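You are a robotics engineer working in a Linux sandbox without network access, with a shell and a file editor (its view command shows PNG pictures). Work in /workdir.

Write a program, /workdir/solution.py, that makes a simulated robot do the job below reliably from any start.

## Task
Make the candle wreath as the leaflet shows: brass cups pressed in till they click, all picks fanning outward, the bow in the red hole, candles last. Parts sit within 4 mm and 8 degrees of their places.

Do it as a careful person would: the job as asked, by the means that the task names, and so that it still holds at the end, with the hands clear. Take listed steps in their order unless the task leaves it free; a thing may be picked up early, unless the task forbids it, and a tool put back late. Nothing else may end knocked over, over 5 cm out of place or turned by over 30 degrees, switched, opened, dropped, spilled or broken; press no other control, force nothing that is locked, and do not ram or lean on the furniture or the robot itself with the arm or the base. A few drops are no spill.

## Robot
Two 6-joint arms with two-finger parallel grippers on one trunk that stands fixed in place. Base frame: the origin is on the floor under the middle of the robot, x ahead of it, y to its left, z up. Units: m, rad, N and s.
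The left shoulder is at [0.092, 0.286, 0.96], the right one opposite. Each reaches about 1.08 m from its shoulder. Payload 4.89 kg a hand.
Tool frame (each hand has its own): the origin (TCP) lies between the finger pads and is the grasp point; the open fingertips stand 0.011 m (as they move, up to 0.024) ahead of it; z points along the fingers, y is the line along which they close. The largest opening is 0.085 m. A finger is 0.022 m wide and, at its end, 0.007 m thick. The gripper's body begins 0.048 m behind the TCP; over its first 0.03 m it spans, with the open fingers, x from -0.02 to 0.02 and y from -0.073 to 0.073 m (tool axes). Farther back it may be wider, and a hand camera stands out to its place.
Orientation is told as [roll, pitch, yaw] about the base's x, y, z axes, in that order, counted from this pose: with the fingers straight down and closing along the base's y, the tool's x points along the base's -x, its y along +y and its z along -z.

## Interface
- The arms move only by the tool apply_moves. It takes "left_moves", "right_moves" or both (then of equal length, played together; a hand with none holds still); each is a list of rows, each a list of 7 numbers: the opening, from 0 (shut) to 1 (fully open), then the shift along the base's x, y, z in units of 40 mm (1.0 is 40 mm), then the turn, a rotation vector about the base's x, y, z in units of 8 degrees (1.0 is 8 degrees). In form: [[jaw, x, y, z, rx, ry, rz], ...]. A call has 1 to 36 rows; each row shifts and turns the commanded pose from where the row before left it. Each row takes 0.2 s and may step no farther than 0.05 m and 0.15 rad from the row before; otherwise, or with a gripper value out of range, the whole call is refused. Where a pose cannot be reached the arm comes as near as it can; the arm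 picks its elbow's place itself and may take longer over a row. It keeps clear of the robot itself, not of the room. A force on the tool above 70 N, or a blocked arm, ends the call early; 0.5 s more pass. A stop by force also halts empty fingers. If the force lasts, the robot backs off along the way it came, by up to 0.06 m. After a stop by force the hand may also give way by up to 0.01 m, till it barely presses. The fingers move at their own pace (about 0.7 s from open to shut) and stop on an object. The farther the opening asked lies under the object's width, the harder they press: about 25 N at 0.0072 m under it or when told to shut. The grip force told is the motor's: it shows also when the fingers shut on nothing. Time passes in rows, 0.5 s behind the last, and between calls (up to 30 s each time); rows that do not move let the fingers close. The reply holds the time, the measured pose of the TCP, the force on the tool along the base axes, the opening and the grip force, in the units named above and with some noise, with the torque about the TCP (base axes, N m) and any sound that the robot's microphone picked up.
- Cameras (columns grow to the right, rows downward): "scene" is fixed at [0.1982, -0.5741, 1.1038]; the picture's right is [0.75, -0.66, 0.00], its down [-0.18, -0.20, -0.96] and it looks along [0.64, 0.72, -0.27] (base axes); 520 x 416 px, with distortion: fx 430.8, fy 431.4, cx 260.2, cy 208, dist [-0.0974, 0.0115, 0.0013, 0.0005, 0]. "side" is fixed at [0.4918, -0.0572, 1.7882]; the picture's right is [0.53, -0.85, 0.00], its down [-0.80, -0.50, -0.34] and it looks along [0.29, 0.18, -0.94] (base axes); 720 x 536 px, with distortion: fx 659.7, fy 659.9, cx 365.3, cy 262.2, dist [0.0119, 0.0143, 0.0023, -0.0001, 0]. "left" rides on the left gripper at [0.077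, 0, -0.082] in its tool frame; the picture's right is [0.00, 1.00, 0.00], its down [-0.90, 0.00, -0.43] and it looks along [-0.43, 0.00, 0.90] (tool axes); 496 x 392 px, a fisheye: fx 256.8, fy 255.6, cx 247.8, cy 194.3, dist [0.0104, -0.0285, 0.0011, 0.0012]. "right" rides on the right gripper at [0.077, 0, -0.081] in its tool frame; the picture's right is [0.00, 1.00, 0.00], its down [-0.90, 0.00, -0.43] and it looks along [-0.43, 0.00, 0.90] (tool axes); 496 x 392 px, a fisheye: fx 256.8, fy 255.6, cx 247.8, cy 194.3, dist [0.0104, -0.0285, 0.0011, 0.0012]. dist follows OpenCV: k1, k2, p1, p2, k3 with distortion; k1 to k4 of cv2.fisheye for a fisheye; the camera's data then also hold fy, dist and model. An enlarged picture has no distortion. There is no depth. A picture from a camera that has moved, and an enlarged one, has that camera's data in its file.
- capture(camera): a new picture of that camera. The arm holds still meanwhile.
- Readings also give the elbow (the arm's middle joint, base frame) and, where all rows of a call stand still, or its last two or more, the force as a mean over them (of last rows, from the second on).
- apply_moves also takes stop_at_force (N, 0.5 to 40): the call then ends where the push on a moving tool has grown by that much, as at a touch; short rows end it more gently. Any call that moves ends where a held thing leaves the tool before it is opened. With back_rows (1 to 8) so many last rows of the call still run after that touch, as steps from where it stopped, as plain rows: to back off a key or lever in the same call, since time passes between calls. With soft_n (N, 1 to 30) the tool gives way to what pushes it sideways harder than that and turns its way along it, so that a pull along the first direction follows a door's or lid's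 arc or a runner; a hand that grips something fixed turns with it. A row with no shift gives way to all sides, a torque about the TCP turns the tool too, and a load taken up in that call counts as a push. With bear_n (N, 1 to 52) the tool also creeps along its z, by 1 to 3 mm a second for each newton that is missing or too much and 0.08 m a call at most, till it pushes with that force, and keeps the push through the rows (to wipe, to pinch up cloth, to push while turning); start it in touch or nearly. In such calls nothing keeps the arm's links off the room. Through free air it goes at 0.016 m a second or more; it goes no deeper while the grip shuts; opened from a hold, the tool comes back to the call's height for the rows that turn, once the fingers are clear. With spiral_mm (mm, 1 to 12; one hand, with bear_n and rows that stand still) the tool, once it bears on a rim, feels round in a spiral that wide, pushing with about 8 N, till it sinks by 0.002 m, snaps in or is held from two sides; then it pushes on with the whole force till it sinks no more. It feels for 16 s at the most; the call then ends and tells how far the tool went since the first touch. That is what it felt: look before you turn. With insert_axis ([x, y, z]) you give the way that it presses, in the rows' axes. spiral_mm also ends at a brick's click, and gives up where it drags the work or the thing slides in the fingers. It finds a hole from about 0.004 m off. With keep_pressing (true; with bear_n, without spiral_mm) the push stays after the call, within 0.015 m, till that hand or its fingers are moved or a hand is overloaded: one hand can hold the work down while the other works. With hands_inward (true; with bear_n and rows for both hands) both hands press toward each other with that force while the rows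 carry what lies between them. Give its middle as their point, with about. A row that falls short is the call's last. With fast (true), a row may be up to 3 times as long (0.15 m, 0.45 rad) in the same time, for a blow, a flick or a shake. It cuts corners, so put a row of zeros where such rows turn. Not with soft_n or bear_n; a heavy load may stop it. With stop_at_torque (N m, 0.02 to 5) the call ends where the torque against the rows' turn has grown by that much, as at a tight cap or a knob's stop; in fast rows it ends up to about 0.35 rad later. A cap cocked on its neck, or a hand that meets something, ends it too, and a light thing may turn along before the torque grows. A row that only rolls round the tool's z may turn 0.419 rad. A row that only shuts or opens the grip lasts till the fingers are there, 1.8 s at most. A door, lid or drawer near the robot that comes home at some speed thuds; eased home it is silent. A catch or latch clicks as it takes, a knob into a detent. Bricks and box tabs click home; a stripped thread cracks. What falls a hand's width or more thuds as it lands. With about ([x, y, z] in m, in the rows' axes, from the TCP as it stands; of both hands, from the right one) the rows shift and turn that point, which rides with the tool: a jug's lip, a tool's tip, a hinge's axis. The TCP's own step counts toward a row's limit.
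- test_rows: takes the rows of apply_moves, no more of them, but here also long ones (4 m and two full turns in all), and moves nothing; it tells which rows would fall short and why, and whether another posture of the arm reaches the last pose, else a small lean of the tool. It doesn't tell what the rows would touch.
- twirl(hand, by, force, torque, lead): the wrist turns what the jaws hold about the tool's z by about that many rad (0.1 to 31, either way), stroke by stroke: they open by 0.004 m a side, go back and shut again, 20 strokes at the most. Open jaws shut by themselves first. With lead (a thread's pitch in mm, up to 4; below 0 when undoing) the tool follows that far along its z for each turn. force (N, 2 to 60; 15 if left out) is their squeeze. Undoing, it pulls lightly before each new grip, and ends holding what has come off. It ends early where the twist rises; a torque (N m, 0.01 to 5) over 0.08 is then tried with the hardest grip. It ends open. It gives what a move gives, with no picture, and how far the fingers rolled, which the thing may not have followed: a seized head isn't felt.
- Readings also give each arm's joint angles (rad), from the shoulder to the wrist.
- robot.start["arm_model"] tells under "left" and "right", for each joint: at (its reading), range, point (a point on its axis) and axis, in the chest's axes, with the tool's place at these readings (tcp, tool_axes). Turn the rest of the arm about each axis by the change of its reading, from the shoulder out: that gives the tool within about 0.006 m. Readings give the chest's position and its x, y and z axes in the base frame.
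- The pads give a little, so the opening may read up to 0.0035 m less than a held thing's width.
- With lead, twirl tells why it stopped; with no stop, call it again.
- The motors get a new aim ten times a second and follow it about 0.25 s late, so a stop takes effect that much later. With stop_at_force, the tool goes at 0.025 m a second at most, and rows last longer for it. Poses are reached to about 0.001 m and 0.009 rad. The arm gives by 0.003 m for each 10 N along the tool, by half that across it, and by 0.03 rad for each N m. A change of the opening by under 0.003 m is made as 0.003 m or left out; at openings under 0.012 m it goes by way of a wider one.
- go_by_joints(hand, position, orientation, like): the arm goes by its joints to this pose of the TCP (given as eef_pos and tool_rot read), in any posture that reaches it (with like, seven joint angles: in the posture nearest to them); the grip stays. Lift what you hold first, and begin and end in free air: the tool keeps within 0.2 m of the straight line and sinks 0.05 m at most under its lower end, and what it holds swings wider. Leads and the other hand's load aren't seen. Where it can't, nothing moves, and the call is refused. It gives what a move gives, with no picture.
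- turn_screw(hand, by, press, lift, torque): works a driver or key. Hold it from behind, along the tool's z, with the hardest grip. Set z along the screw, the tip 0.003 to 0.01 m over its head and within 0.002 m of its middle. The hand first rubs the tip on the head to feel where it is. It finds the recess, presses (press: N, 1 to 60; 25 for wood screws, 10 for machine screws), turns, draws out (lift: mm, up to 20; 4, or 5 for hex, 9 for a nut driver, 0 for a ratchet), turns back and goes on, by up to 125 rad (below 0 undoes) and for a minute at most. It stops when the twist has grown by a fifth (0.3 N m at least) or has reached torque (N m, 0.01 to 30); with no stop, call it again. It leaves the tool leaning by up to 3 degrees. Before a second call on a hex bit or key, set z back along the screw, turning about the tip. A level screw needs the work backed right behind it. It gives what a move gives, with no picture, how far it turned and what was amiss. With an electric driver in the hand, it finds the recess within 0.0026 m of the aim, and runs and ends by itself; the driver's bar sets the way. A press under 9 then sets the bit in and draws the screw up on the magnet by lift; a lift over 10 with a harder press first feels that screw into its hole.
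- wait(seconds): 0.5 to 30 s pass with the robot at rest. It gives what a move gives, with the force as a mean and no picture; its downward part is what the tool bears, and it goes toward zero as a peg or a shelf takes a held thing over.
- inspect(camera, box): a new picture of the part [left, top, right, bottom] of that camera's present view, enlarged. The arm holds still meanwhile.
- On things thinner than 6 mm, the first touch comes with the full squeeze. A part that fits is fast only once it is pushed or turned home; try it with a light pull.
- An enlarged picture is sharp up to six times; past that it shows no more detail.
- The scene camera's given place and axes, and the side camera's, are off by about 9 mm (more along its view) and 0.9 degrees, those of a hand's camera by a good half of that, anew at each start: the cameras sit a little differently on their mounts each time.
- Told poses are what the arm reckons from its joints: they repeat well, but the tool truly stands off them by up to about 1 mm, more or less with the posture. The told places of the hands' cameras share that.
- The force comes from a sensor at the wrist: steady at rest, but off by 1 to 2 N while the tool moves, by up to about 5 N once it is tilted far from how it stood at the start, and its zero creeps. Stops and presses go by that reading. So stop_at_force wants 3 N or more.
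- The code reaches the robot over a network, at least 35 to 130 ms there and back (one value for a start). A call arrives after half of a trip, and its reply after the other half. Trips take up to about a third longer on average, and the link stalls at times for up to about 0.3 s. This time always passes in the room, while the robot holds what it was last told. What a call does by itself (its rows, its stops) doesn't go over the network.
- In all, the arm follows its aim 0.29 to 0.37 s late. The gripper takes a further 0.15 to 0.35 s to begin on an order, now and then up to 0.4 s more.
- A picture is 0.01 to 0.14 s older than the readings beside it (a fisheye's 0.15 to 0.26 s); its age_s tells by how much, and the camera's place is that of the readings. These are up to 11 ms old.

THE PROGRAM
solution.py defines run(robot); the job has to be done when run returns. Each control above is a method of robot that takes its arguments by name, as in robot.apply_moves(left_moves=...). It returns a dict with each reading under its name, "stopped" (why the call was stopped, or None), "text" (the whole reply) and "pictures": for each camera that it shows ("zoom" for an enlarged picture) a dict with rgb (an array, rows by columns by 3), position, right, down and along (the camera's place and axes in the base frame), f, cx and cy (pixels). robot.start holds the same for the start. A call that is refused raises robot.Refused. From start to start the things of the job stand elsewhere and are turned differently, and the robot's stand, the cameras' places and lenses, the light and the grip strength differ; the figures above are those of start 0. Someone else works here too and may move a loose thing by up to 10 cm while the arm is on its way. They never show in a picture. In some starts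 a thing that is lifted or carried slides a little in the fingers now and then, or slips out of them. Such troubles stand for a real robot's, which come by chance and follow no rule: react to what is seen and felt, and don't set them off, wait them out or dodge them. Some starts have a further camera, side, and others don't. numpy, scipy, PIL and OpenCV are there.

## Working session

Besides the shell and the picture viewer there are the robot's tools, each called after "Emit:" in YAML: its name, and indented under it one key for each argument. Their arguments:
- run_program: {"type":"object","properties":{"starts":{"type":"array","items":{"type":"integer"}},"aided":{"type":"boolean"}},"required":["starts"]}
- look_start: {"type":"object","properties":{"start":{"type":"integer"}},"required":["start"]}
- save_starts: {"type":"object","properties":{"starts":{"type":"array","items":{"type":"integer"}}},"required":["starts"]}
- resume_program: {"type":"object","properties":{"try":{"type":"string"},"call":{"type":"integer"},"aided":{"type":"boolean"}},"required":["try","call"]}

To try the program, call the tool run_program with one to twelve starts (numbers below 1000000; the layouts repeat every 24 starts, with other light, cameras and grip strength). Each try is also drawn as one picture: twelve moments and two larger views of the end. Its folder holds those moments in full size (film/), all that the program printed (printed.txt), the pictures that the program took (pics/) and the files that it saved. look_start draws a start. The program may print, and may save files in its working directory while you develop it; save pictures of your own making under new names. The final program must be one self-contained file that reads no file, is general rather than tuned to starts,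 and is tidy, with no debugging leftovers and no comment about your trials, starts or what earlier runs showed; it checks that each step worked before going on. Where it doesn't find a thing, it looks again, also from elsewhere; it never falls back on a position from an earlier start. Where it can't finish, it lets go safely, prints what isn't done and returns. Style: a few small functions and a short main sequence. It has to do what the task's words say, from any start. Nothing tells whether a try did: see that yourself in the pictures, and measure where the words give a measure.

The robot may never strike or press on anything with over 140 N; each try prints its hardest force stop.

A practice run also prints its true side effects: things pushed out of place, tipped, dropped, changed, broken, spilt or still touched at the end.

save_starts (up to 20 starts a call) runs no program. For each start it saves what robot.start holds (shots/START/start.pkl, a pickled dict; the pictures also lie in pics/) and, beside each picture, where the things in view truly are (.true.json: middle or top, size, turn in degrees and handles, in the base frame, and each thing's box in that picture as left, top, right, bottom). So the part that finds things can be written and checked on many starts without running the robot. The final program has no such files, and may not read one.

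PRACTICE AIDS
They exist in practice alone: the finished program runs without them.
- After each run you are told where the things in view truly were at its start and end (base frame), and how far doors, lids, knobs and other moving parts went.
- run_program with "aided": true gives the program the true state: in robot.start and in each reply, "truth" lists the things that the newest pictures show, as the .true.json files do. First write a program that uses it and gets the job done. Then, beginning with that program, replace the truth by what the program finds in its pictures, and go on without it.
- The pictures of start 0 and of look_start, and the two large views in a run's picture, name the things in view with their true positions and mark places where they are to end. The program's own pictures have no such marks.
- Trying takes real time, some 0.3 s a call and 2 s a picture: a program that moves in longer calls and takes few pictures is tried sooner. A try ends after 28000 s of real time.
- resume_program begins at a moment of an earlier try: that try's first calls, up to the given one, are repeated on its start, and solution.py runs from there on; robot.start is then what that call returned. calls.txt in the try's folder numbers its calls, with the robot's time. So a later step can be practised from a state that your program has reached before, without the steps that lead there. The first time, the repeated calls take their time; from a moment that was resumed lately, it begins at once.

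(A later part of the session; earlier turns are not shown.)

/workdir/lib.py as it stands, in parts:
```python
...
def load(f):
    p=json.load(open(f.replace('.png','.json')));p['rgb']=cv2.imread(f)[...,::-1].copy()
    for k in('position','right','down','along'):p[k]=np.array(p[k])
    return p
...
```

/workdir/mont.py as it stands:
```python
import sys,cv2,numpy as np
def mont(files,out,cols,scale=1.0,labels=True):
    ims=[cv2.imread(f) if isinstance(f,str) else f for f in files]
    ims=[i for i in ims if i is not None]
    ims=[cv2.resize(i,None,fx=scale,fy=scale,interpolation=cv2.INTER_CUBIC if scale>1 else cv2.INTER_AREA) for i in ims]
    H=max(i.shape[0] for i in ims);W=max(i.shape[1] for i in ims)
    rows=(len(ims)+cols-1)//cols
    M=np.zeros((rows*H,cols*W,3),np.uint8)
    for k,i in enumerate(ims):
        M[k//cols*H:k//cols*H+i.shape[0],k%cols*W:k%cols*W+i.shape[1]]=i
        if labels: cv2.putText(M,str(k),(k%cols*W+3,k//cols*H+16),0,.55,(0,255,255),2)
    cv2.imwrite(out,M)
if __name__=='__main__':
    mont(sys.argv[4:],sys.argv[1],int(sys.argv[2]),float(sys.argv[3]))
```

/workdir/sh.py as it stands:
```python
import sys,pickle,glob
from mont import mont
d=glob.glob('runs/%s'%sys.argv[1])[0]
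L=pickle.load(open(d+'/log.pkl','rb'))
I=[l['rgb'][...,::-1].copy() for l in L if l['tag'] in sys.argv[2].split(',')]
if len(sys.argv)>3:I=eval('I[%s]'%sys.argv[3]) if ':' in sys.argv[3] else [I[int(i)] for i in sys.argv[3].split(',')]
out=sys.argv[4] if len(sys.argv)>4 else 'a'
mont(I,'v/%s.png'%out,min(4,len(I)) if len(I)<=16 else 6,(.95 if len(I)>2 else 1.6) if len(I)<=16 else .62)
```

Emit:
resume_program:
  try: "007_start5"
  call: 100
  aided: true

```text
start 5: the program ran to its end; ended at 336 s after 25 calls; force stops 0; side effects: none; picture: runs/010_start5/film.png
truly, at the start (base frame, m): dinner candle middle [0.925, -0.099, 0.79], turned -90.0 degrees; dinner candle middle [0.925, -0.15, 0.79], turned -90.0 degrees; dinner candle middle [0.925, -0.201, 0.79], turned -90.0 degrees; willow pick middle [0.835, 0.426, 0.769], turned 90.0 degrees; willow pick middle [0.833, -0.275, 0.769], turned -90.0 degrees; willow pick middle [0.671, 0.425, 0.769], turned 90.0 degrees; bud pick middle [0.67, -0.276, 0.769], turned -90.0 degrees; bud pick middle [0.67, -0.155, 0.769], turned -90.0 degrees; bud pick middle [0.752, 0.305, 0.769], turned 90.0 degrees; fern pick middle [0.752, -0.156, 0.769], turned -90.0 degrees; fern pick middle [0.752, -0.275, 0.769], turned -90.0 degrees; fern pick middle [0.67, 0.306, 0.769], turned 90.0 degrees; berry pick middle [0.833, -0.156, 0.769], turned -90.0 degrees; berry pick middle [0.753, 0.426, 0.769], turned 90.0 degrees; berry pick middle [0.835, 0.306, 0.769], turned 90.0 degrees; bow pick middle [0.925, -0.286, 0.777], turned -90.0 degrees
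truly, at the end (base frame, m): dinner candle middle [0.925, -0.099, 0.79], turned -90.0 degrees; dinner candle middle [0.925, -0.15, 0.79], turned -90.0 degrees; dinner candle middle [0.925, -0.201, 0.79], turned -90.0 degrees; willow pick middle [0.835, 0.426, 0.769], turned 90.0 degrees; willow pick middle [0.833, -0.276, 0.77], turned -92.0 degrees; willow pick middle [0.671, 0.426, 0.769], turned 90.0 degrees; bud pick middle [0.67, -0.275, 0.769], turned -90.0 degrees; bud pick middle [0.67, -0.155, 0.769], turned -90.0 degrees; bud pick middle [0.752, 0.306, 0.769], turned 90.0 degrees; fern pick middle [0.752, -0.155, 0.769], turned -90.0 degrees; fern pick middle [0.752, -0.275, 0.769], turned -90.0 degrees; fern pick middle [0.67, 0.306, 0.769], turned 90.0 degrees; berry pick middle [0.833, -0.155, 0.769], turned -90.0 degrees; berry pick middle [0.753, 0.426, 0.769], turned 90.0 degrees; berry pick middle [0.835, 0.306, 0.769], turned 90.0 degrees; bow pick middle [0.925, -0.286, 0.777], turned -90.0 degrees
, 0.802]}
  r 169.7 [ 0.7945 -0.0119  0.8081] err [-0.3 -0.3  2.6] rot [-0.3 -0.3  0.1] F [-0.1  0.6  1. ] w 0.0184   
   TRUTH inward 18 {'name': 'willow pick', 'centre': [0.799, -0.053, 0.774], 'size': [0.08, 0.042, 0.051], 'yaw': -92.0, 'tilt': 7, 'foot_top_z': [0.743, 0.804]}
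  r 171.0 [ 0.7945 -0.0119  0.8081] err [-0.3 -0.3  2.6] rot [-0.3 -0.3  0.1] F [-0.1  0.1  0.7] w 0.0264   
   TRUTH inward 26 {'name': 'willow pick', 'centre': [0.799, -0.053, 0.774], 'size': [0.08, 0.042, 0.051], 'yaw': -92.0, 'tilt': 7, 'foot_top_z': [0.743, 0.804]}
   TRUTH wait {'name': 'willow pick', 'centre': [0.799, -0.053, 0.774], 'size': [0.08, 0.042, 0.051], 'yaw': -92.0, 'tilt': 7, 'foot_top_z': [0.743, 0.804]}
   TRUTH wait {'name': 'willow pick', 'centre': [0.799, -0.053, 0.774], 'size': [0.08, 0.042, 0.051], 'yaw': -92.0, 'tilt': 7, 'foot_top_z': [0.743, 0.804]}
  r 294.8 [ 0.7946 -0.0135  0.8086] err [-0.2  0.1  0.1] rot [ 0.1 -0.   0. ] F [-0.7 -0.4  0.7] w 0.0264   
  r 296.4 [ 0.7946 -0.0136  0.8085] err [-0.2  0.   0. ] rot [ 0.1 -0.   0. ] F [-0.6 -0.7  0.8] w 0.014   
   TRUTH regrip {'name': 'willow pick', 'centre': [0.799, -0.053, 0.774], 'size': [0.08, 0.042, 0.051], 'yaw': -93.0, 'tilt': 6, 'foot_top_z': [0.744, 0.805]}
  r 299.9 [ 0.8278 -0.2373  0.8227] err [ 0.2 -0.2  0. ] rot [ 0.1 -0.   0.1] F [-0.8  0.1  0.6] w 0.014   
  r 302.2 [ 0.8283 -0.2369  0.8028] err [0.7 0.2 4.1] rot [ 0.2 -0.3  0.2] F [ 0.   0.6 -1.2] w 0.014 {'stop_at_force': 6} stopped in row 8 (right hand): the force on the tool changed by as much as was asked; the commanded pose now lies on the row's line, as far along as the tool got ["stopped in row 8 (right hand): the force on the tool changed by as much as was asked; the commanded pose now lies on the row's line, as far along as the tool got"]
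   TRUTH rack held {'name': 'willow pick', 'centre': [0.833, -0.276, 0.769], 'size': [0.08, 0.042, 0.051], 'yaw': -93.0, 'tilt': 6, 'foot_top_z': [0.739, 0.799]}
  r 303.7 [ 0.8283 -0.2368  0.8039] err [0.  0.1 1.1] rot [ 0.2 -0.3  0.2] F [-0.8  0.1  0.7] w 0.0264   
  r 305.1 [ 0.8277 -0.2374  0.8543] err [ 0.1 -0.3  1.6] rot [ 0.2 -0.3  0. ] F [-1.2 -0.1  0.3] w 0.0264   
   TRUTH rack free {'name': 'willow pick', 'centre': [0.833, -0.276, 0.77], 'size': [0.08, 0.042, 0.051], 'yaw': -92.0, 'tilt': 4, 'foot_top_z': [0.742, 0.799]}
   TRUTH rack wait {'name': 'willow pick', 'centre': [0.833, -0.276, 0.77], 'size': [0.08, 0.042, 0.051], 'yaw': -92.0, 'tilt': 4, 'foot_top_z': [0.742, 0.799]}
```

```bash
cd /workdir; cat > t9.py <<'EOF'
import pickle,sys,numpy as np
L=pickle.load(open('runs/%s/log.pkl'%sys.argv[1],'rb'))
ring=[l['ring'] for l in L if 'ring' in l][0]
H={}
n=0
for l in L:
    if l['tag']=='src':n+=1
    for t in l.get('truth') or []:
        c=np.array(t['centre'])[:2]-ring[:2]
        if 'pick' in t['name'] and abs(np.hypot(*c)-.128)<.01 and t['centre'][2]<.78:
            k=int(round((np.degrees(np.arctan2(c[1],c[0]))-180)/22.5))%16
            s='%.0f/%d/%d'%((t['yaw']-(180+22.5*k)+180)%360-180,t['tilt'],round((t['foot_top_z'][1]-t['foot_top_z'][0])*1e3))
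            h=H.setdefault(k,[])
            if not h or h[-1][1]!=s:h.append(('%d%s'%(n,l['tag'][0:2]),s))
for k in sorted(H):print(k,' '.join('%s:%s'%x for x in H[k]))
EOF
python3 t9.py 007_start5; echo; python3 t9.py 007_start10; echo; python3 t9.py 007_start0
```

```text
1 12se:0/3/56 12do:-0/7/61 14se:-2/7/61 15ho:-2/8/61 16ho:-2/8/62 16se:-4/8/62 16do:-4/8/63 17se:-4/9/63 19se:-4/9/64
2 15se:0/2/54 15do:-2/8/62 16se:0/9/63
4 4se:0/2/54 4do:0/7/61 6gr:1/7/61 7do:1/8/61
5 7se:0/2/53 7do:-2/7/61 15gr:-4/7/61 16gr:-4/8/61 16se:-6/8/62
6 10se:0/2/53 10do:0/9/65 14se:0/10/65
7 13se:0/1/52 13do:2/8/62 14gr:2/9/63 14do:4/9/63 15se:4/9/64 16se:6/9/64 18do:6/9/65
9 5se:0/0/51 5do:0/8/62 6se:-0/8/62 8ho:-2/8/62 17ho:-2/8/63
10 8se:0/2/54 8do:0/9/63 12ho:0/9/64 15do:0/9/65 18gr:0/10/65
11 11se:-0/3/54 11do:2/8/61 12gr:4/8/61 14ho:4/8/62 16gr:6/8/62 16se:6/9/63 17gr:8/9/63
12 14se:0/2/54 14do:1/8/61 15se:1/8/62 16gr:1/8/61 16se:2/8/61
14 6se:0/1/52 6do:0/8/62 12se:0/9/62 15se:0/9/63
15 9se:-0/3/55 9do:-2/7/61 10se:-0/7/61 11ho:-0/8/61 12ho:-0/8/62 13do:0/8/62 16se:2/8/62 18gr:2/8/63

1 12se:0/1/53 12do:0/8/62 16se:-0/8/62
2 15se:0/2/55 15do:0/8/62 18se:0/9/62
4 4se:0/3/56 4do:0/7/61 5se:1/7/61 5do:1/8/61 16gr:2/8/61
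5 7se:0/3/55 7do:-0/7/61 8ho:-2/7/61 14se:-2/8/61 15se:-4/8/61 16se:-4/8/62 17se:-6/8/62 19se:-6/9/63 19do:-8/9/63
6 10se:0/1/54 10do:0/9/65 13gr:0/10/65
7 13se:2/0/51 13do:4/9/63 14gr:6/9/63 15se:6/9/64 16do:6/9/65 17do:8/9/65 18gr:8/10/65
9 5do:10/36/90 15se:10/35/90 17gr:10/34/89 17do:10/34/90
10 8se:1/3/54 8do:1/9/65 10gr:0/9/65 11se:0/10/65
11 11se:0/1/52 11do:2/7/61 13se:2/8/61 14se:4/8/61 15se:4/8/62 17se:6/8/62 19se:6/9/63
12 14se:1/2/53 14do:0/7/61 16se:-1/7/61 17ho:-1/8/61
14 6do:1/24/80 7gr:1/24/81 7se:1/25/82 7do:1/26/82 8gr:1/26/83 8ho:1/27/83 8se:1/29/86 8do:1/33/89 17gr:0/33/89
15 9se:-0/3/55 9do:-2/7/61 11se:-0/7/61 12se:-0/8/61 13se:-0/8/62 14se:0/8/62 17se:2/8/62 19se:2/8/63

1 12se:2/7/61 12do:-2/7/61 14se:-2/8/61 16ho:-4/8/62 16se:16/8/63 17gr:18/8/63 17ho:18/8/62 18se:18/7/63 19do:18/7/62
2 15se:0/5/57 15do:-2/8/62 16gr:-1/8/62 16se:0/9/62 17se:0/9/63 18se:1/9/63 18do:2/9/65 19do:1/9/65
7 13se:-0/0/51 13do:-2/8/62 17se:-0/8/62 18se:0/8/62
9 5se:0/0/51 5do:-0/8/62 6se:-2/8/62 11gr:-2/8/63 14se:-4/9/63 16se:-4/9/64 18se:-6/9/64
10 8se:0/2/53 8do:0/9/64 9se:0/9/65 13do:0/10/65
11 11se:-0/2/53 11do:2/8/61 12ho:4/8/61 13se:4/8/62 15gr:6/8/62 16se:6/9/63 18se:6/9/64 19gr:6/9/65
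12 14se:0/2/53 14do:1/8/61
14 6se:1/2/55 6do:0/9/62 9gr:0/9/63 13se:0/9/64 16ho:-1/9/64 16se:-1/9/65 18se:0/10/65
15 9do:-2/33/88 16ho:-2/32/88 16se:-2/33/88 18do:-2/32/88 19sr:-2/33/88
```

```bash
cd /workdir; cat > t10.py <<'EOF'
import pickle,sys,numpy as np
from scipy.spatial.transform import Rotation as Rot
# in-hand pose of held part from truth
L=pickle.load(open('runs/%s/log.pkl'%sys.argv[1],'rb'))
n=0
for l in L:
    if l['tag']=='src':n+=1
    if l['tag'] in('grip','hover','seat') and l['part']['kind']!='cup':
        T=[t for t in l['truth'] if l['part']['kind'] in t['name']]
        if not T:print(n,l['tag'],'none');continue
        t=min(T,key=lambda t:np.linalg.norm(np.array(t['centre'])-l['p']))
        c=l['R'].T@(np.array(t['centre'])-l['p'])*1e3
        ty=np.degrees(np.arctan2(l['R'][1,1],l['R'][0,1]))-90
        print(n,l['part']['kind'],l['tag'],c.round(1),'yaw',round((t['yaw']-ty+180)%360-180,1),'tilt',t['tilt'],end=' | ' if l['tag']!='seat' else '\n')
EOF
for s in 10 0 5; do echo; python3 t10.py 007_start$s; done; grep -n "willow 9" -A26 runs/007_start10/printed.txt | cut -c1-170
```

```text
4 willow grip [-23.7 -15.4  42. ] yaw -30.4 tilt 4 | 4 willow hover [-23.7 -15.9  41.2] yaw -30.3 tilt 4 | 4 willow seat [-22.4 -16.1  41.2] yaw -30.3 tilt 3
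5 willow grip [-20.2   6.6  45.3] yaw 10.9 tilt 4 | 5 willow hover [-19.1   6.7  45.7] yaw 11.3 tilt 4 | 5 willow seat [-19.7   7.1  43. ] yaw 14.3 tilt 3
6 willow grip [-20.2   7.6  38.3] yaw 11.9 tilt 3 | 6 willow hover [-20.6   6.   38.5] yaw 12.0 tilt 2 | 6 willow seat [-20.8   6.2  38.4] yaw 12.2 tilt 2
7 bud grip [-22.2 -14.8  41. ] yaw -29.4 tilt 4 | 7 bud hover [-23.1 -14.8  41.1] yaw -29.9 tilt 4 | 7 bud seat [-22.4 -15.3  41.5] yaw -29.8 tilt 3
8 bud grip [-18.5  12.6  43.3] yaw 21.1 tilt 4 | 8 bud hover [-19.   13.2  42.9] yaw 21.1 tilt 4 | 8 bud seat [-18.5  12.5  43.1] yaw 21.2 tilt 3
9 bud grip [-22.4 -15.8  40.8] yaw -30.9 tilt 2 | 9 bud hover [-23.3 -16.   41.7] yaw -30.6 tilt 3 | 9 bud seat [-22.8 -16.4  40.8] yaw -30.6 tilt 3
10 fern grip [-22.3 -14.1  41.9] yaw -29.3 tilt 3 | 10 fern hover [-22.7 -14.7  41.4] yaw -29.1 tilt 4 | 10 fern seat [-23.1 -15.7  40.6] yaw -30.0 tilt 1
11 fern grip [-19.7  11.6  45.4] yaw 20.0 tilt 2 | 11 fern hover [-19.8  11.3  44.6] yaw 20.5 tilt 2 | 11 fern seat [-20.1  11.2  43.9] yaw 20.4 tilt 1
12 fern grip [-22.7 -13.8  41.1] yaw -29.3 tilt 4 | 12 fern hover [-22.3 -14.   42.3] yaw -28.7 tilt 3 | 12 fern seat [-22.7 -15.6  40.8] yaw -29.7 tilt 1
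13 berry grip [-16.7  12.6  44.4] yaw 21.3 tilt 4 | 13 berry hover [-15.8  13.   44.3] yaw 21.0 tilt 3 | 13 berry seat [-16.5  11.4  44.3] yaw 22.1 tilt 0
14 berry grip [-16.3  13.2  43.6] yaw 21.5 tilt 5 | 14 berry hover [-16.7  12.9  44.4] yaw 21.6 tilt 4 | 14 berry seat [-16.7  11.8  43.7] yaw 21.6 tilt 2
15 berry grip [ -8.1 -24.6  45.5] yaw -50.1 tilt 3 | 15 berry hover [ -8.2 -23.8  44.7] yaw -49.9 tilt 3 | 15 berry seat [ -8.4 -24.5  44.3] yaw -49.9 tilt 2
16 bow grip [33.5  1.2 23.3] yaw 177.1 tilt 7 | 16 bow hover [32.4  0.8 24.1] yaw 175.8 tilt 7 | 16 bow seat [33.3  1.1 23.5] yaw 175.8 tilt 6
17 candle grip [ 5.5  0.2 30.5] yaw -110.1 tilt 1 | 17 candle hover [ 6.   0.2 30.4] yaw -110.1 tilt 1 | 17 candle seat [ 6.  -0.2 30.1] yaw -110.0 tilt 1
18 candle grip [ 0.5  0.2 27.6] yaw -120.0 tilt 0 | 18 candle hover [ 0.6 -0.6 27.7] yaw -120.0 tilt 0 | 18 candle seat [ 0.1 -0.5 27.9] yaw -120.1 tilt 0
19 candle grip [ 1.8  0.  28.7] yaw -110.0 tilt 0 | 19 candle hover [ 1.5 -0.6 28.9] yaw -110.0 tilt 0 | 19 candle seat [ 1.8 -0.4 28.9] yaw -109.9 tilt 1

4 willow grip [ 4.9 -5.5 34.7] yaw -83.2 tilt 1 | 4 willow hover [  -3.2 -201.7  160.4] yaw -83.2 tilt 2 | 5 willow grip [-20.8   4.2  44.3] yaw 9.8 tilt 2 | 5 willow hover [-21.8   4.4  44.5] yaw 10.3 tilt 2 | 5 willow seat [-22.6   4.6  43.5] yaw 10.3 tilt 0
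6 willow grip [-20.7   4.7  43.5] yaw 9.8 tilt 2 | 6 willow hover [-19.    6.2  44.6] yaw 10.8 tilt 6 | 6 willow seat [-20.4   5.5  43.6] yaw 10.8 tilt 2
7 bud grip [ 8.7 -3.6 36. ] yaw -86.4 tilt 2 | 7 bud hover [214.  -44.4  29.6] yaw -107.8 tilt 3 | 8 bud grip [-18.4   9.4  43.7] yaw 18.9 tilt 3 | 8 bud hover [-18.5   9.7  43.9] yaw 19.8 tilt 3 | 8 bud seat [-19.1   9.7  43.6] yaw 19.7 tilt 2
9 bud grip [-14.9 -20.2  45.8] yaw -40.2 tilt 3 | 9 bud hover [-14.5 -19.1  45. ] yaw -40.5 tilt 3 | 9 bud seat [-16.4 -19.7  41.1] yaw -40.0 tilt 4
10 fern grip [ 8.7 -4.5 37.6] yaw -84.4 tilt 2 | 10 fern hover [198.7 -14.6  28.4] yaw -130.3 tilt 3 | 11 fern grip [-18.2  10.3  39.3] yaw 20.4 tilt 3 | 11 fern hover [-18.5  10.2  40. ] yaw 19.9 tilt 3 | 11 fern seat [-19.6   9.6  38.2] yaw 19.8 tilt 2
12 fern grip [-29.6   1.2  39.3] yaw 1.1 tilt 4 | 12 fern hover [-29.6   2.5  39.5] yaw 1.5 tilt 4 | 12 fern seat [-28.6   1.4  41.2] yaw 1.6 tilt 7
13 berry grip [-17.4   9.8  45.9] yaw 20.3 tilt 3 | 13 berry hover [-18.4   9.7  46.8] yaw 19.8 tilt 3 | 13 berry seat [-18.8   9.4  46.2] yaw 19.8 tilt 0
14 berry grip [-17.1   9.6  46.1] yaw 20.5 tilt 2 | 14 berry hover [-17.4  10.5  45.9] yaw 20.5 tilt 2 | 14 berry seat [-18.   10.   45.1] yaw 20.5 tilt 2
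15 berry grip [ -8.7 -24.1  45.6] yaw -49.8 tilt 4 | 15 berry hover [ -9.2 -23.6  46.4] yaw -49.7 tilt 4 | 15 berry seat [ -7.2 -23.6  45.5] yaw -49.8 tilt 5
16 bow grip [ 9.5 20.2 37.2] yaw 134.7 tilt 15 | 16 bow hover [ 9.2 19.9 37.4] yaw 135.2 tilt 12 | 16 bow seat [ 8.4 20.8 37.3] yaw 134.6 tilt 11
17 candle grip [10.  -0.8 28.5] yaw -60.8 tilt 1 | 17 candle hover [10.1 -0.7 27.7] yaw -60.8 tilt 1 | 17 candle seat [ 9.9 -0.7 28.1] yaw -60.7 tilt 1
18 candle grip [12.5  3.  25.3] yaw -157.4 tilt 1 | 18 candle hover [13.5  0.3 25.9] yaw -158.3 tilt 9 | 18 candle seat [13.4  0.2 25.4] yaw -157.8 tilt 10
19 candle grip [10.9  3.6 21.1] yaw -156.2 tilt 2 | 19 candle hover [12.3 -0.2 23.9] yaw -155.6 tilt 16 | 19 candle seat [12.4 -0.  23.8] yaw -155.7 tilt 16

4 willow grip [-15.1 -20.1  44.4] yaw -39.9 tilt 3 | 4 willow hover [-15.7 -20.   44. ] yaw -40.2 tilt 3 | 4 willow seat [-16.1 -20.8  43.3] yaw -40.1 tilt 2
5 willow grip [-20.1   5.3  43.9] yaw 10.1 tilt 3 | 5 willow hover [-19.8   5.2  42.7] yaw 10.5 tilt 2 | 5 willow seat [-21.    5.2  43.1] yaw 10.7 tilt 0
6 willow grip [-19.4   5.3  44.4] yaw 10.1 tilt 3 | 6 willow hover [-19.1   5.9  44. ] yaw 10.2 tilt 3 | 6 willow seat [-20.5   5.4  43.1] yaw 10.2 tilt 1
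7 bud grip [-22.1 -15.2  39.9] yaw -29.8 tilt 3 | 7 bud hover [-22.9 -15.6  39.6] yaw -29.4 tilt 3 | 7 bud seat [-23.1 -15.6  38.8] yaw -29.2 tilt 2
8 bud grip [-19.2  10.1  45. ] yaw 20.3 tilt 3 | 8 bud hover [-18.4  10.4  44.8] yaw 20.2 tilt 3 | 8 bud seat [-19.4  10.7  43.7] yaw 20.2 tilt 2
9 bud grip [-22.6 -15.9  41.4] yaw -30.7 tilt 3 | 9 bud hover [-22.9 -16.1  41. ] yaw -30.1 tilt 3 | 9 bud seat [-22.9 -16.3  41.1] yaw -30.2 tilt 3
10 fern grip [-14.2 -19.5  43.3] yaw -40.0 tilt 3 | 10 fern hover [-14.9 -20.   43.6] yaw -39.7 tilt 3 | 10 fern seat [-14.9 -20.7  42.5] yaw -39.7 tilt 2
11 fern grip [-18.1  10.2  42.5] yaw 20.4 tilt 3 | 11 fern hover [-17.9  10.3  43.5] yaw 20.0 tilt 3 | 11 fern seat [-18.5  10.   42.8] yaw 19.9 tilt 3
12 fern grip [-28.6   0.9  38.8] yaw 1.4 tilt 3 | 12 fern hover [-29.2   1.2  38.4] yaw 0.9 tilt 3 | 12 fern seat [-28.5   0.9  39. ] yaw 0.8 tilt 3
13 berry grip [-17.4   9.8  46.7] yaw 20.3 tilt 3 | 13 berry hover [-16.9  10.6  46.7] yaw 19.8 tilt 3 | 13 berry seat [-18.   10.6  45.9] yaw 20.8 tilt 1
14 berry grip [-16.3  10.7  45.4] yaw 20.2 tilt 3 | 14 berry hover [-15.6  10.1  44.5] yaw 20.3 tilt 2 | 14 berry seat [-16.7  11.   44.2] yaw 20.2 tilt 2
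15 berry grip [ -7.6 -28.1  39.8] yaw -59.8 tilt 2 | 15 berry hover [ -7.7 -26.3  40.5] yaw -59.7 tilt 1 | 15 berry seat [ -8.3 -26.9  40.1] yaw -59.9 tilt 2
16 bow grip [33.5 -0.3 20.7] yaw -179.5 tilt 7 | 16 bow hover [31.5 -1.1 21.6] yaw -178.9 tilt 7 | 16 bow seat [31.4 -1.  28.8] yaw 179.6 tilt 28
17 candle grip [ 9.1 -0.7 26.2] yaw -150.2 tilt 0 | 17 candle hover [ 8.2 -1.5 26.8] yaw -150.3 tilt 0 | 17 candle seat [ 8.7 -1.2 26.4] yaw -150.3 tilt 0
18 candle grip [ 3.  -1.  26.8] yaw -120.4 tilt 0 | 18 candle hover [ 2.9 -1.3 27.2] yaw -120.4 tilt 0 | 18 candle seat [ 2.5 -1.5 26.6] yaw -120.4 tilt 0
19 candle grip [ 3.3 -0.5 28. ] yaw -120.4 tilt 0 | 19 candle hover [ 3.2 -1.  28.2] yaw -120.2 tilt 0 | 19 candle seat [ 3.1 -0.8 28.2] yaw -120.2 tilt 0
80:willow 9 left 1.9 80 12 20
81-  r 171.5 [ 0.4997 -0.48    1.03  ] err [-0.3  0.   0. ] rot [0.3 0.4 0.3] F [0.5 0.3 0. ] w 0.0264   
82-  l 175.0 [0.8353 0.341  0.8965] err [-1.5  1.5  0.6] rot [ 0.2 -0.4  0.2] F [-0.2 -0.6  0.9] w 0.026   
83-  l 177.3 [0.8352 0.3408 0.8054] err [-1.6  1.3  1.2] rot [ 0.2 -0.4  0.1] F [-0.7 -0.7  0.3] w 0.026   
84-  l 178.8 [0.8353 0.3408 0.8055] err [-1.5  1.3  1.3] rot [ 0.2 -0.4  0.1] F [-0.7 -0.6  0.5] w 0.0141   
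85-  l 181.1 [0.8353 0.3408 0.8858] err [-1.5  1.3  0.6] rot [ 0.2 -0.4  0.1] F [0.2 0.2 0.1] w 0.0141   
86-  l 184.3 [0.8834 0.0622 0.8612] err [-1.6  1.9  1. ] rot [-0.2 -0.5  0.2] F [-0.4  0.   0.5] w 0.0141   
87-  l 185.4 [0.8836 0.062  0.831 ] err [-1.4  1.7  0.8] rot [-0.3 -0.3  0.3] F [-0.4 -0.4  0.5] w 0.0141   
88-  l 187.0 [0.8834 0.0621 0.8248] err [-1.6  1.8 20.6] rot [-0.2 -0.3  0.2] F [0.4 0.4 1.8] w 0.0141 {'stop_at_force': 8} stopped in row 5 (left hand): the force on the
89-  l 204.3 [0.8808 0.0647 0.8226] err [-2.6  2.6 -2.2] rot [-0.7 -0.4  0.1] F [-0.8 -3.5  7.9] w 0.0141 {'bear_n': 12, 'spiral_mm': 4, 'insert_axis': [0, 0, -1]}  ['the
90-   depth 12.4
91-  l 205.6 [0.8809 0.0651 0.8226] err [0.1 0.4 0. ] rot [-0.6 -0.4  0.2] F [-0.7 -2.6  8.1] w 0.0141   
92-  l 207.4 [0.8809 0.0652 0.8225] err [ 0.1  0.5 -0.1] rot [-0.5 -0.5  0.2] F [-0.2  0.1  0.5] w 0.0264   
93-  l 209.4 [0.8853 0.0626 0.8909] err [ 0.3  2.3 -5. ] rot [-0.2 -0.2  0.2] F [-0.1 -0.6  0.5] w 0.0264   
94-   truth willow pick [0.92, 0.08, 0.765] 33.0 36 [0.72, 0.81] want 22.2
95-willow 14 left 2.5 80 125 20
96-  l 212.8 [0.6724 0.3423 0.8909] err [-0.4  2.5 -5. ] rot [ 0.  -0.5  0.1] F [-0.1 -0.6  0.2] w 0.0264   
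97-  l 215.1 [0.6725 0.3419 0.7994] err [-0.3  2.1 -4.8] rot [ 0.  -0.4  0.1] F [-0.1 -0.4  0.3] w 0.0264   
98-  l 216.4 [0.6719 0.3421 0.7991] err [-0.9  2.3 -5.1] rot [-0.  -0.1  0.1] F [-3.3 -0.3  0.6] w 0.0141   
99-  l 218.7 [0.6725 0.3418 0.8799] err [-0.3  2.  -5.3] rot [ 0.1 -0.3  0.1] F [-0.2 -0.4  0.2] w 0.0141   
100-  l 221.4 [0.7365 0.0918 0.8552] err [-0.   2.5 -5. ] rot [-0.  -0.2 -0. ] F [-0.2 -0.1  0.9] w 0.0141   
101-  l 222.6 [0.7366 0.0916 0.825 ] err [ 0.1  2.3 -5.2] rot [ 0.1 -0.1 -0.2] F [ 0.3 -0.4  0.4] w 0.0141   
102-  l 224.3 [0.7357 0.0916 0.8156] err [-0.8  2.3 11.4] rot [-0.   0.2 -0.1] F [-2.6 -0.4  1. ] w 0.0141 {'stop_at_force': 8} stopped in row 5 (left hand): the force on
103-   depth 5.4
104-  l 225.4 [0.7358 0.0917 0.8159] err [0.1 0.1 0.3] rot [ 0.   0.2 -0.2] F [-2.7 -0.5  1.5] w 0.0141   
105-  l 226.7 [0.7372 0.0914 0.8158] err [ 1.5 -0.2  0.2] rot [ 0.4 -0.2  0.4] F [-0.2 -0.2 -0.1] w 0.0264   
106-  l 228.9 [0.7376 0.0896 0.8953] err [ 1.1  0.3 -0.6] rot [ 0.4 -0.2  0.4] F [ 0.1 -0.6 -0.7] w 0.0264   
```

```bash
cd /workdir; python3 sh.py 007_start10 survey 0:8 a; python3 sh.py 007_start10 src 0:19 b
```

```text
(no output)
```

View /workdir/v/a.png

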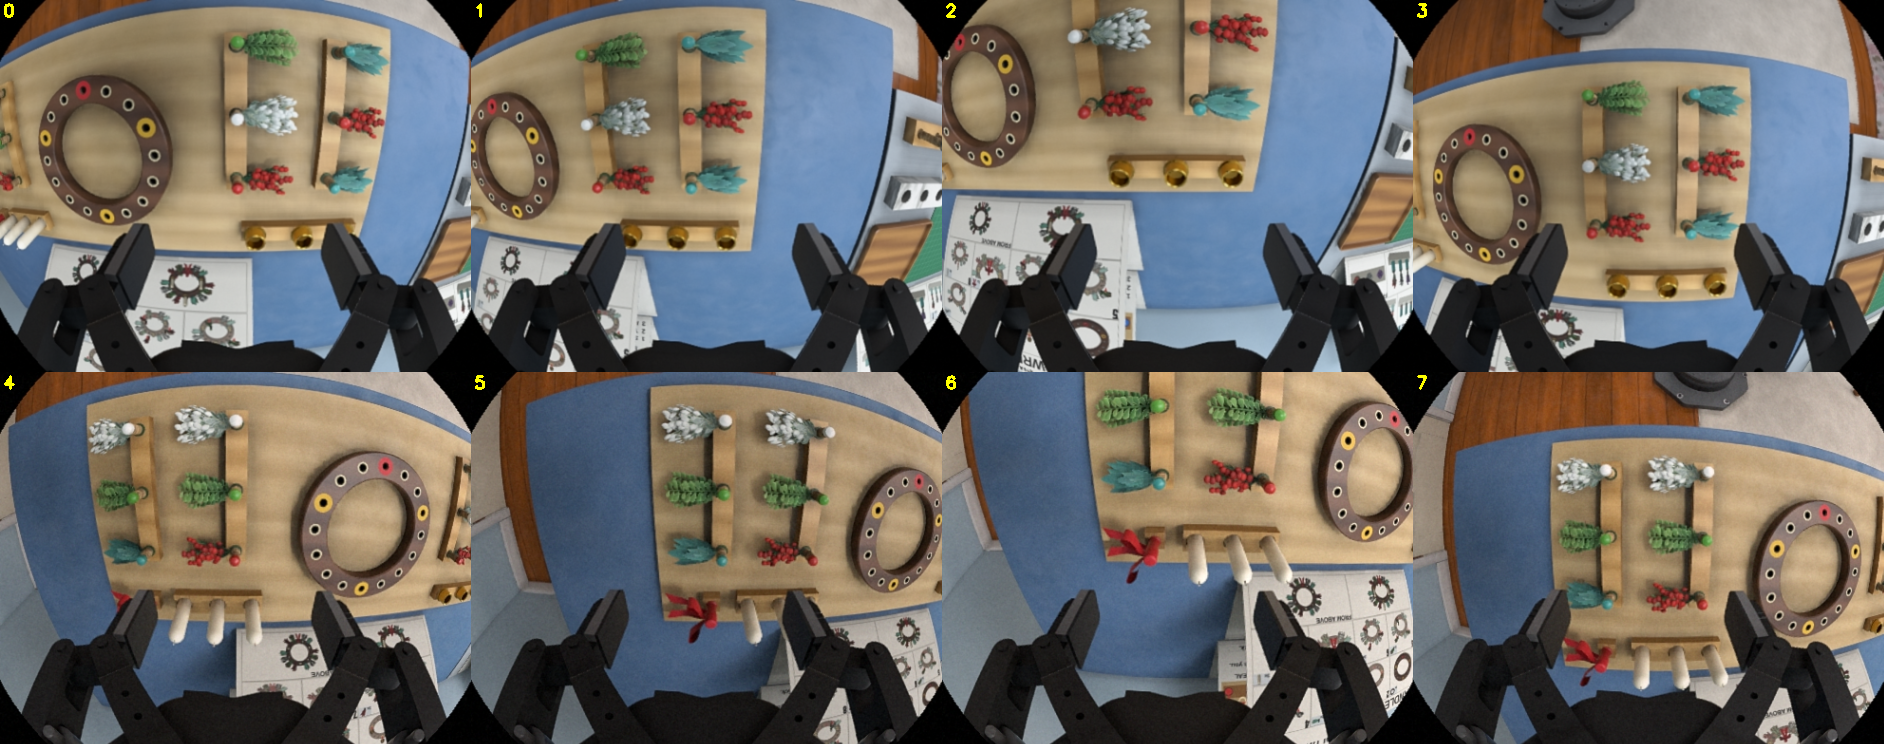

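View /workdir/v/b.png

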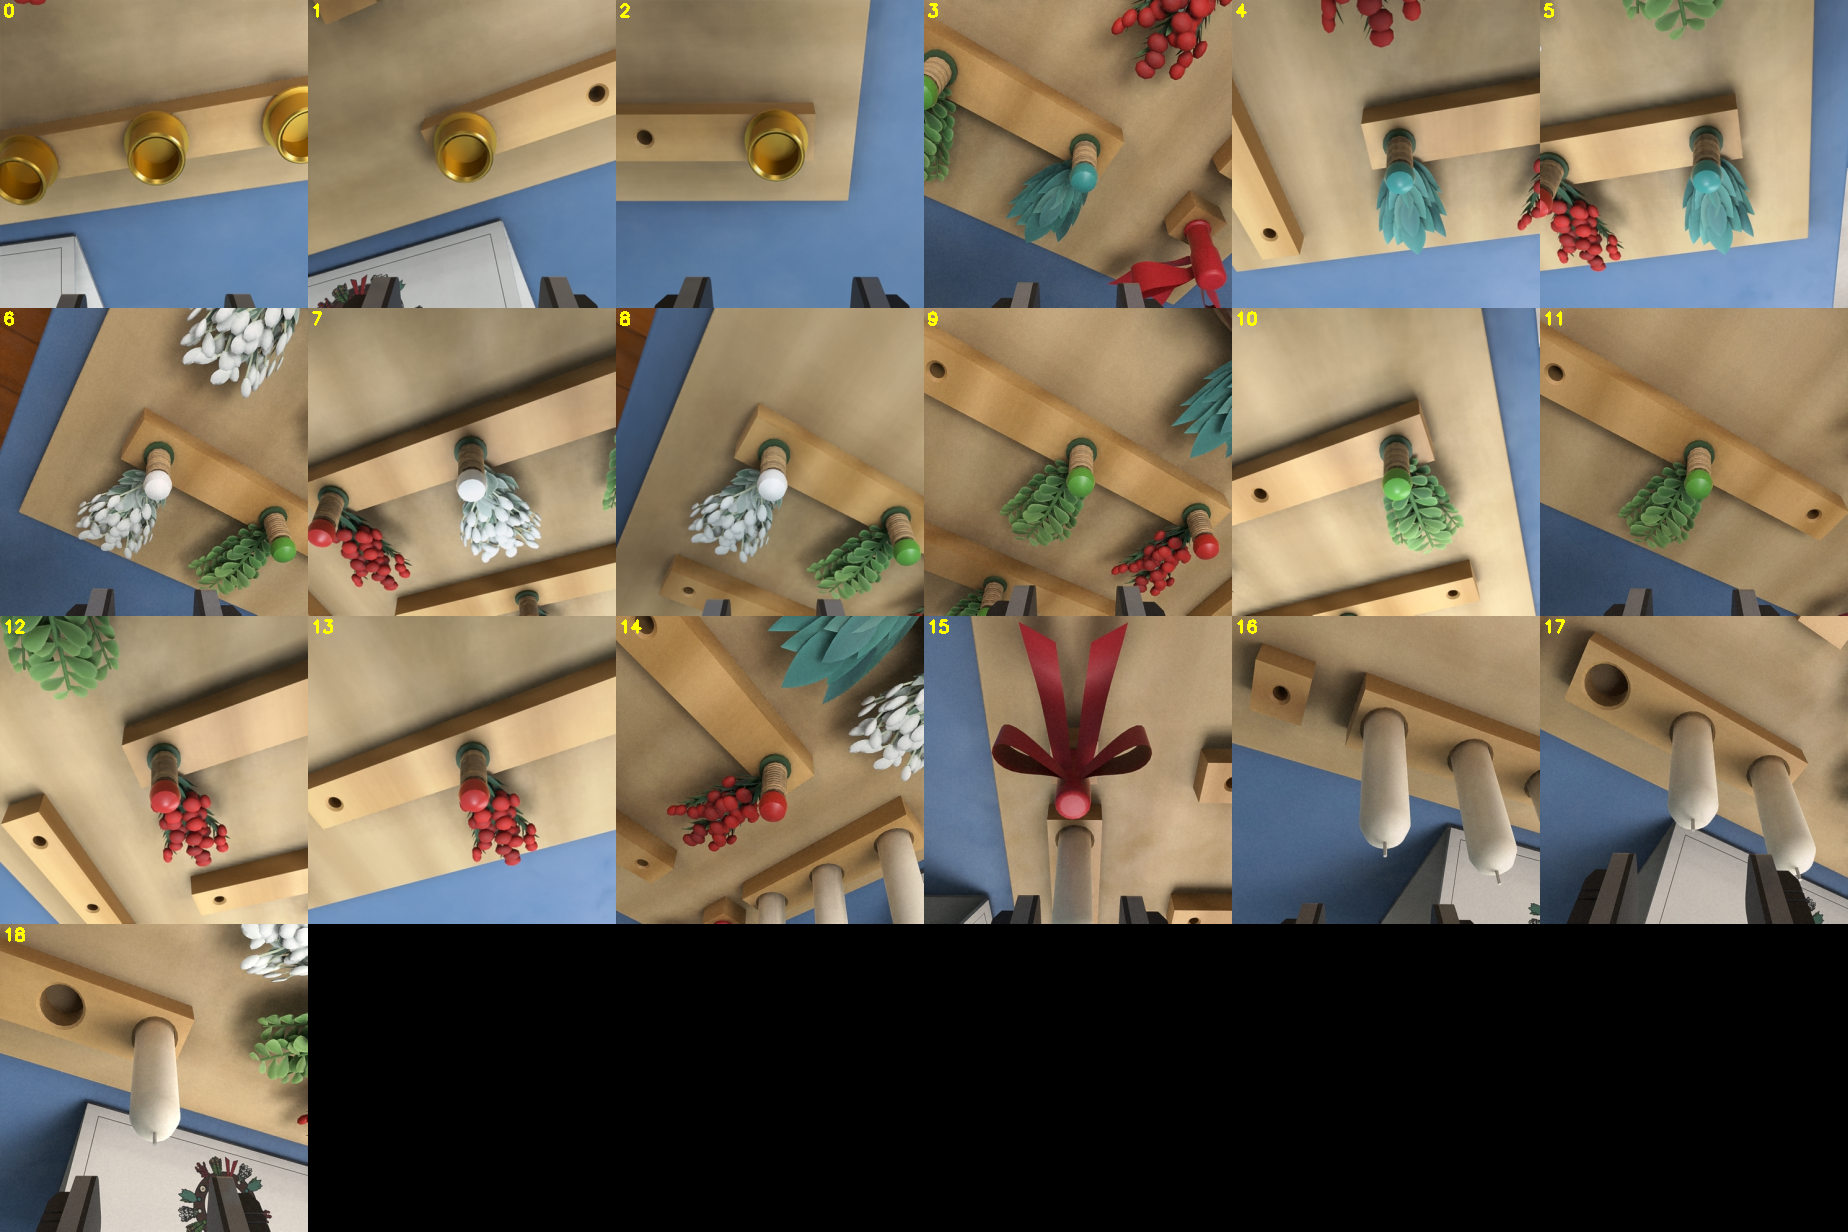

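```bash
cd /workdir; python3 - <<'EOF'
import pickle
from mont import mont
I=[]
for s in (5,10):
    L=pickle.load(open('runs/007_start%d/log.pkl'%s,'rb'))
    I+=[l['rgb'][...,::-1].copy() for l in L if l.get('part',{}).get('kind')=='bow' and l['tag']!='src']
mont(I,'v/a.png',4,.9)
EOF
grep -n "^bow" -A14 runs/007_start5/printed.txt | cut -c1-170;  sed -n 89p runs/007_start10/printed.txt
```

```text
229:bow 0 right 9.2 90 0 15
230-  r 443.7 [ 0.9244 -0.2612  0.8945] err [ 0.4 -1.5 -0.4] rot [ 0.3 -0.  -0.4] F [ 0.1 -0.4  0.6] w 0.0264   
231-  r 446.0 [ 0.9245 -0.2611  0.8046] err [ 0.5 -1.4  0.7] rot [ 0.3 -0.1 -0.5] F [0.2 1.1 2.2] w 0.0268   
232-  r 447.5 [ 0.925  -0.2611  0.8038] err [ 1.  -1.4 -0.1] rot [ 0.3  0.1 -0.5] F [-1.5  2.2  1.2] w 0.018   
233-  r 450.0 [ 0.9249 -0.2615  0.9146] err [ 0.9 -1.8 -0.3] rot [ 0.3 -0.1 -0.5] F [ 0.  -0.2  0.4] w 0.018   
234-  r 454.0 [0.7018 0.0741 0.8601] err [ 1.  -1.3  0.2] rot [-0.  -0.1 -0.1] F [-0.9  0.1  1.3] w 0.018   
235-  r 455.1 [0.7014 0.074  0.8294] err [ 0.6 -1.4 -0.5] rot [-0.1 -0.  -0.1] F [-0.6 -0.4  0.7] w 0.018   
236-  r 456.8 [0.7013 0.0744 0.8226] err [ 0.5 -1.  18.7] rot [-0.  -0.1 -0.1] F [-0.8  0.4  1.9] w 0.018 {'stop_at_force': 8} stopped in row 5 (right hand): the force on
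237-  r 471.7 [0.7083 0.0734 0.8113] err [  7.   -1.  -11.3] rot [-0.3 -0.9  0.4] F [0.  0.4 2.4] w 0.0172 {'bear_n': 12, 'spiral_mm': 4, 'insert_axis': [0, 0, -1]} stopp
238-   depth 1.4
239-  r 472.9 [0.7083 0.0734 0.8113] err [0. 0. 0.] rot [-0.4 -1.   0.4] F [0.5 0.2 1.9] w 0.0172   
240-  r 474.4 [0.7083 0.0734 0.8112] err [ 0.   0.  -0.1] rot [-0.4 -0.9  0.4] F [-0.2  0.2  1. ] w 0.0276   
241-  r 476.6 [0.701  0.0754 0.894 ] err [ 0.2  0.  -0.9] rot [-0.4 -1.   0.4] F [-0.6 -0.2  0.2] w 0.0276   
242-   truth bow pick [0.686, 0.072, 0.775] -180.0 29 [0.728, 0.822] want -180.0
243-candle 8 right 2.1 60 40 30
  l 204.3 [0.8808 0.0647 0.8226] err [-2.6  2.6 -2.2] rot [-0.7 -0.4  0.1] F [-0.8 -3.5  7.9] w 0.0141 {'bear_n': 12, 'spiral_mm': 4, 'insert_axis': [0, 0, -1]}  ['the left tool went since the first touch: [-0.0025, 0.0026, -0.0022]']
```

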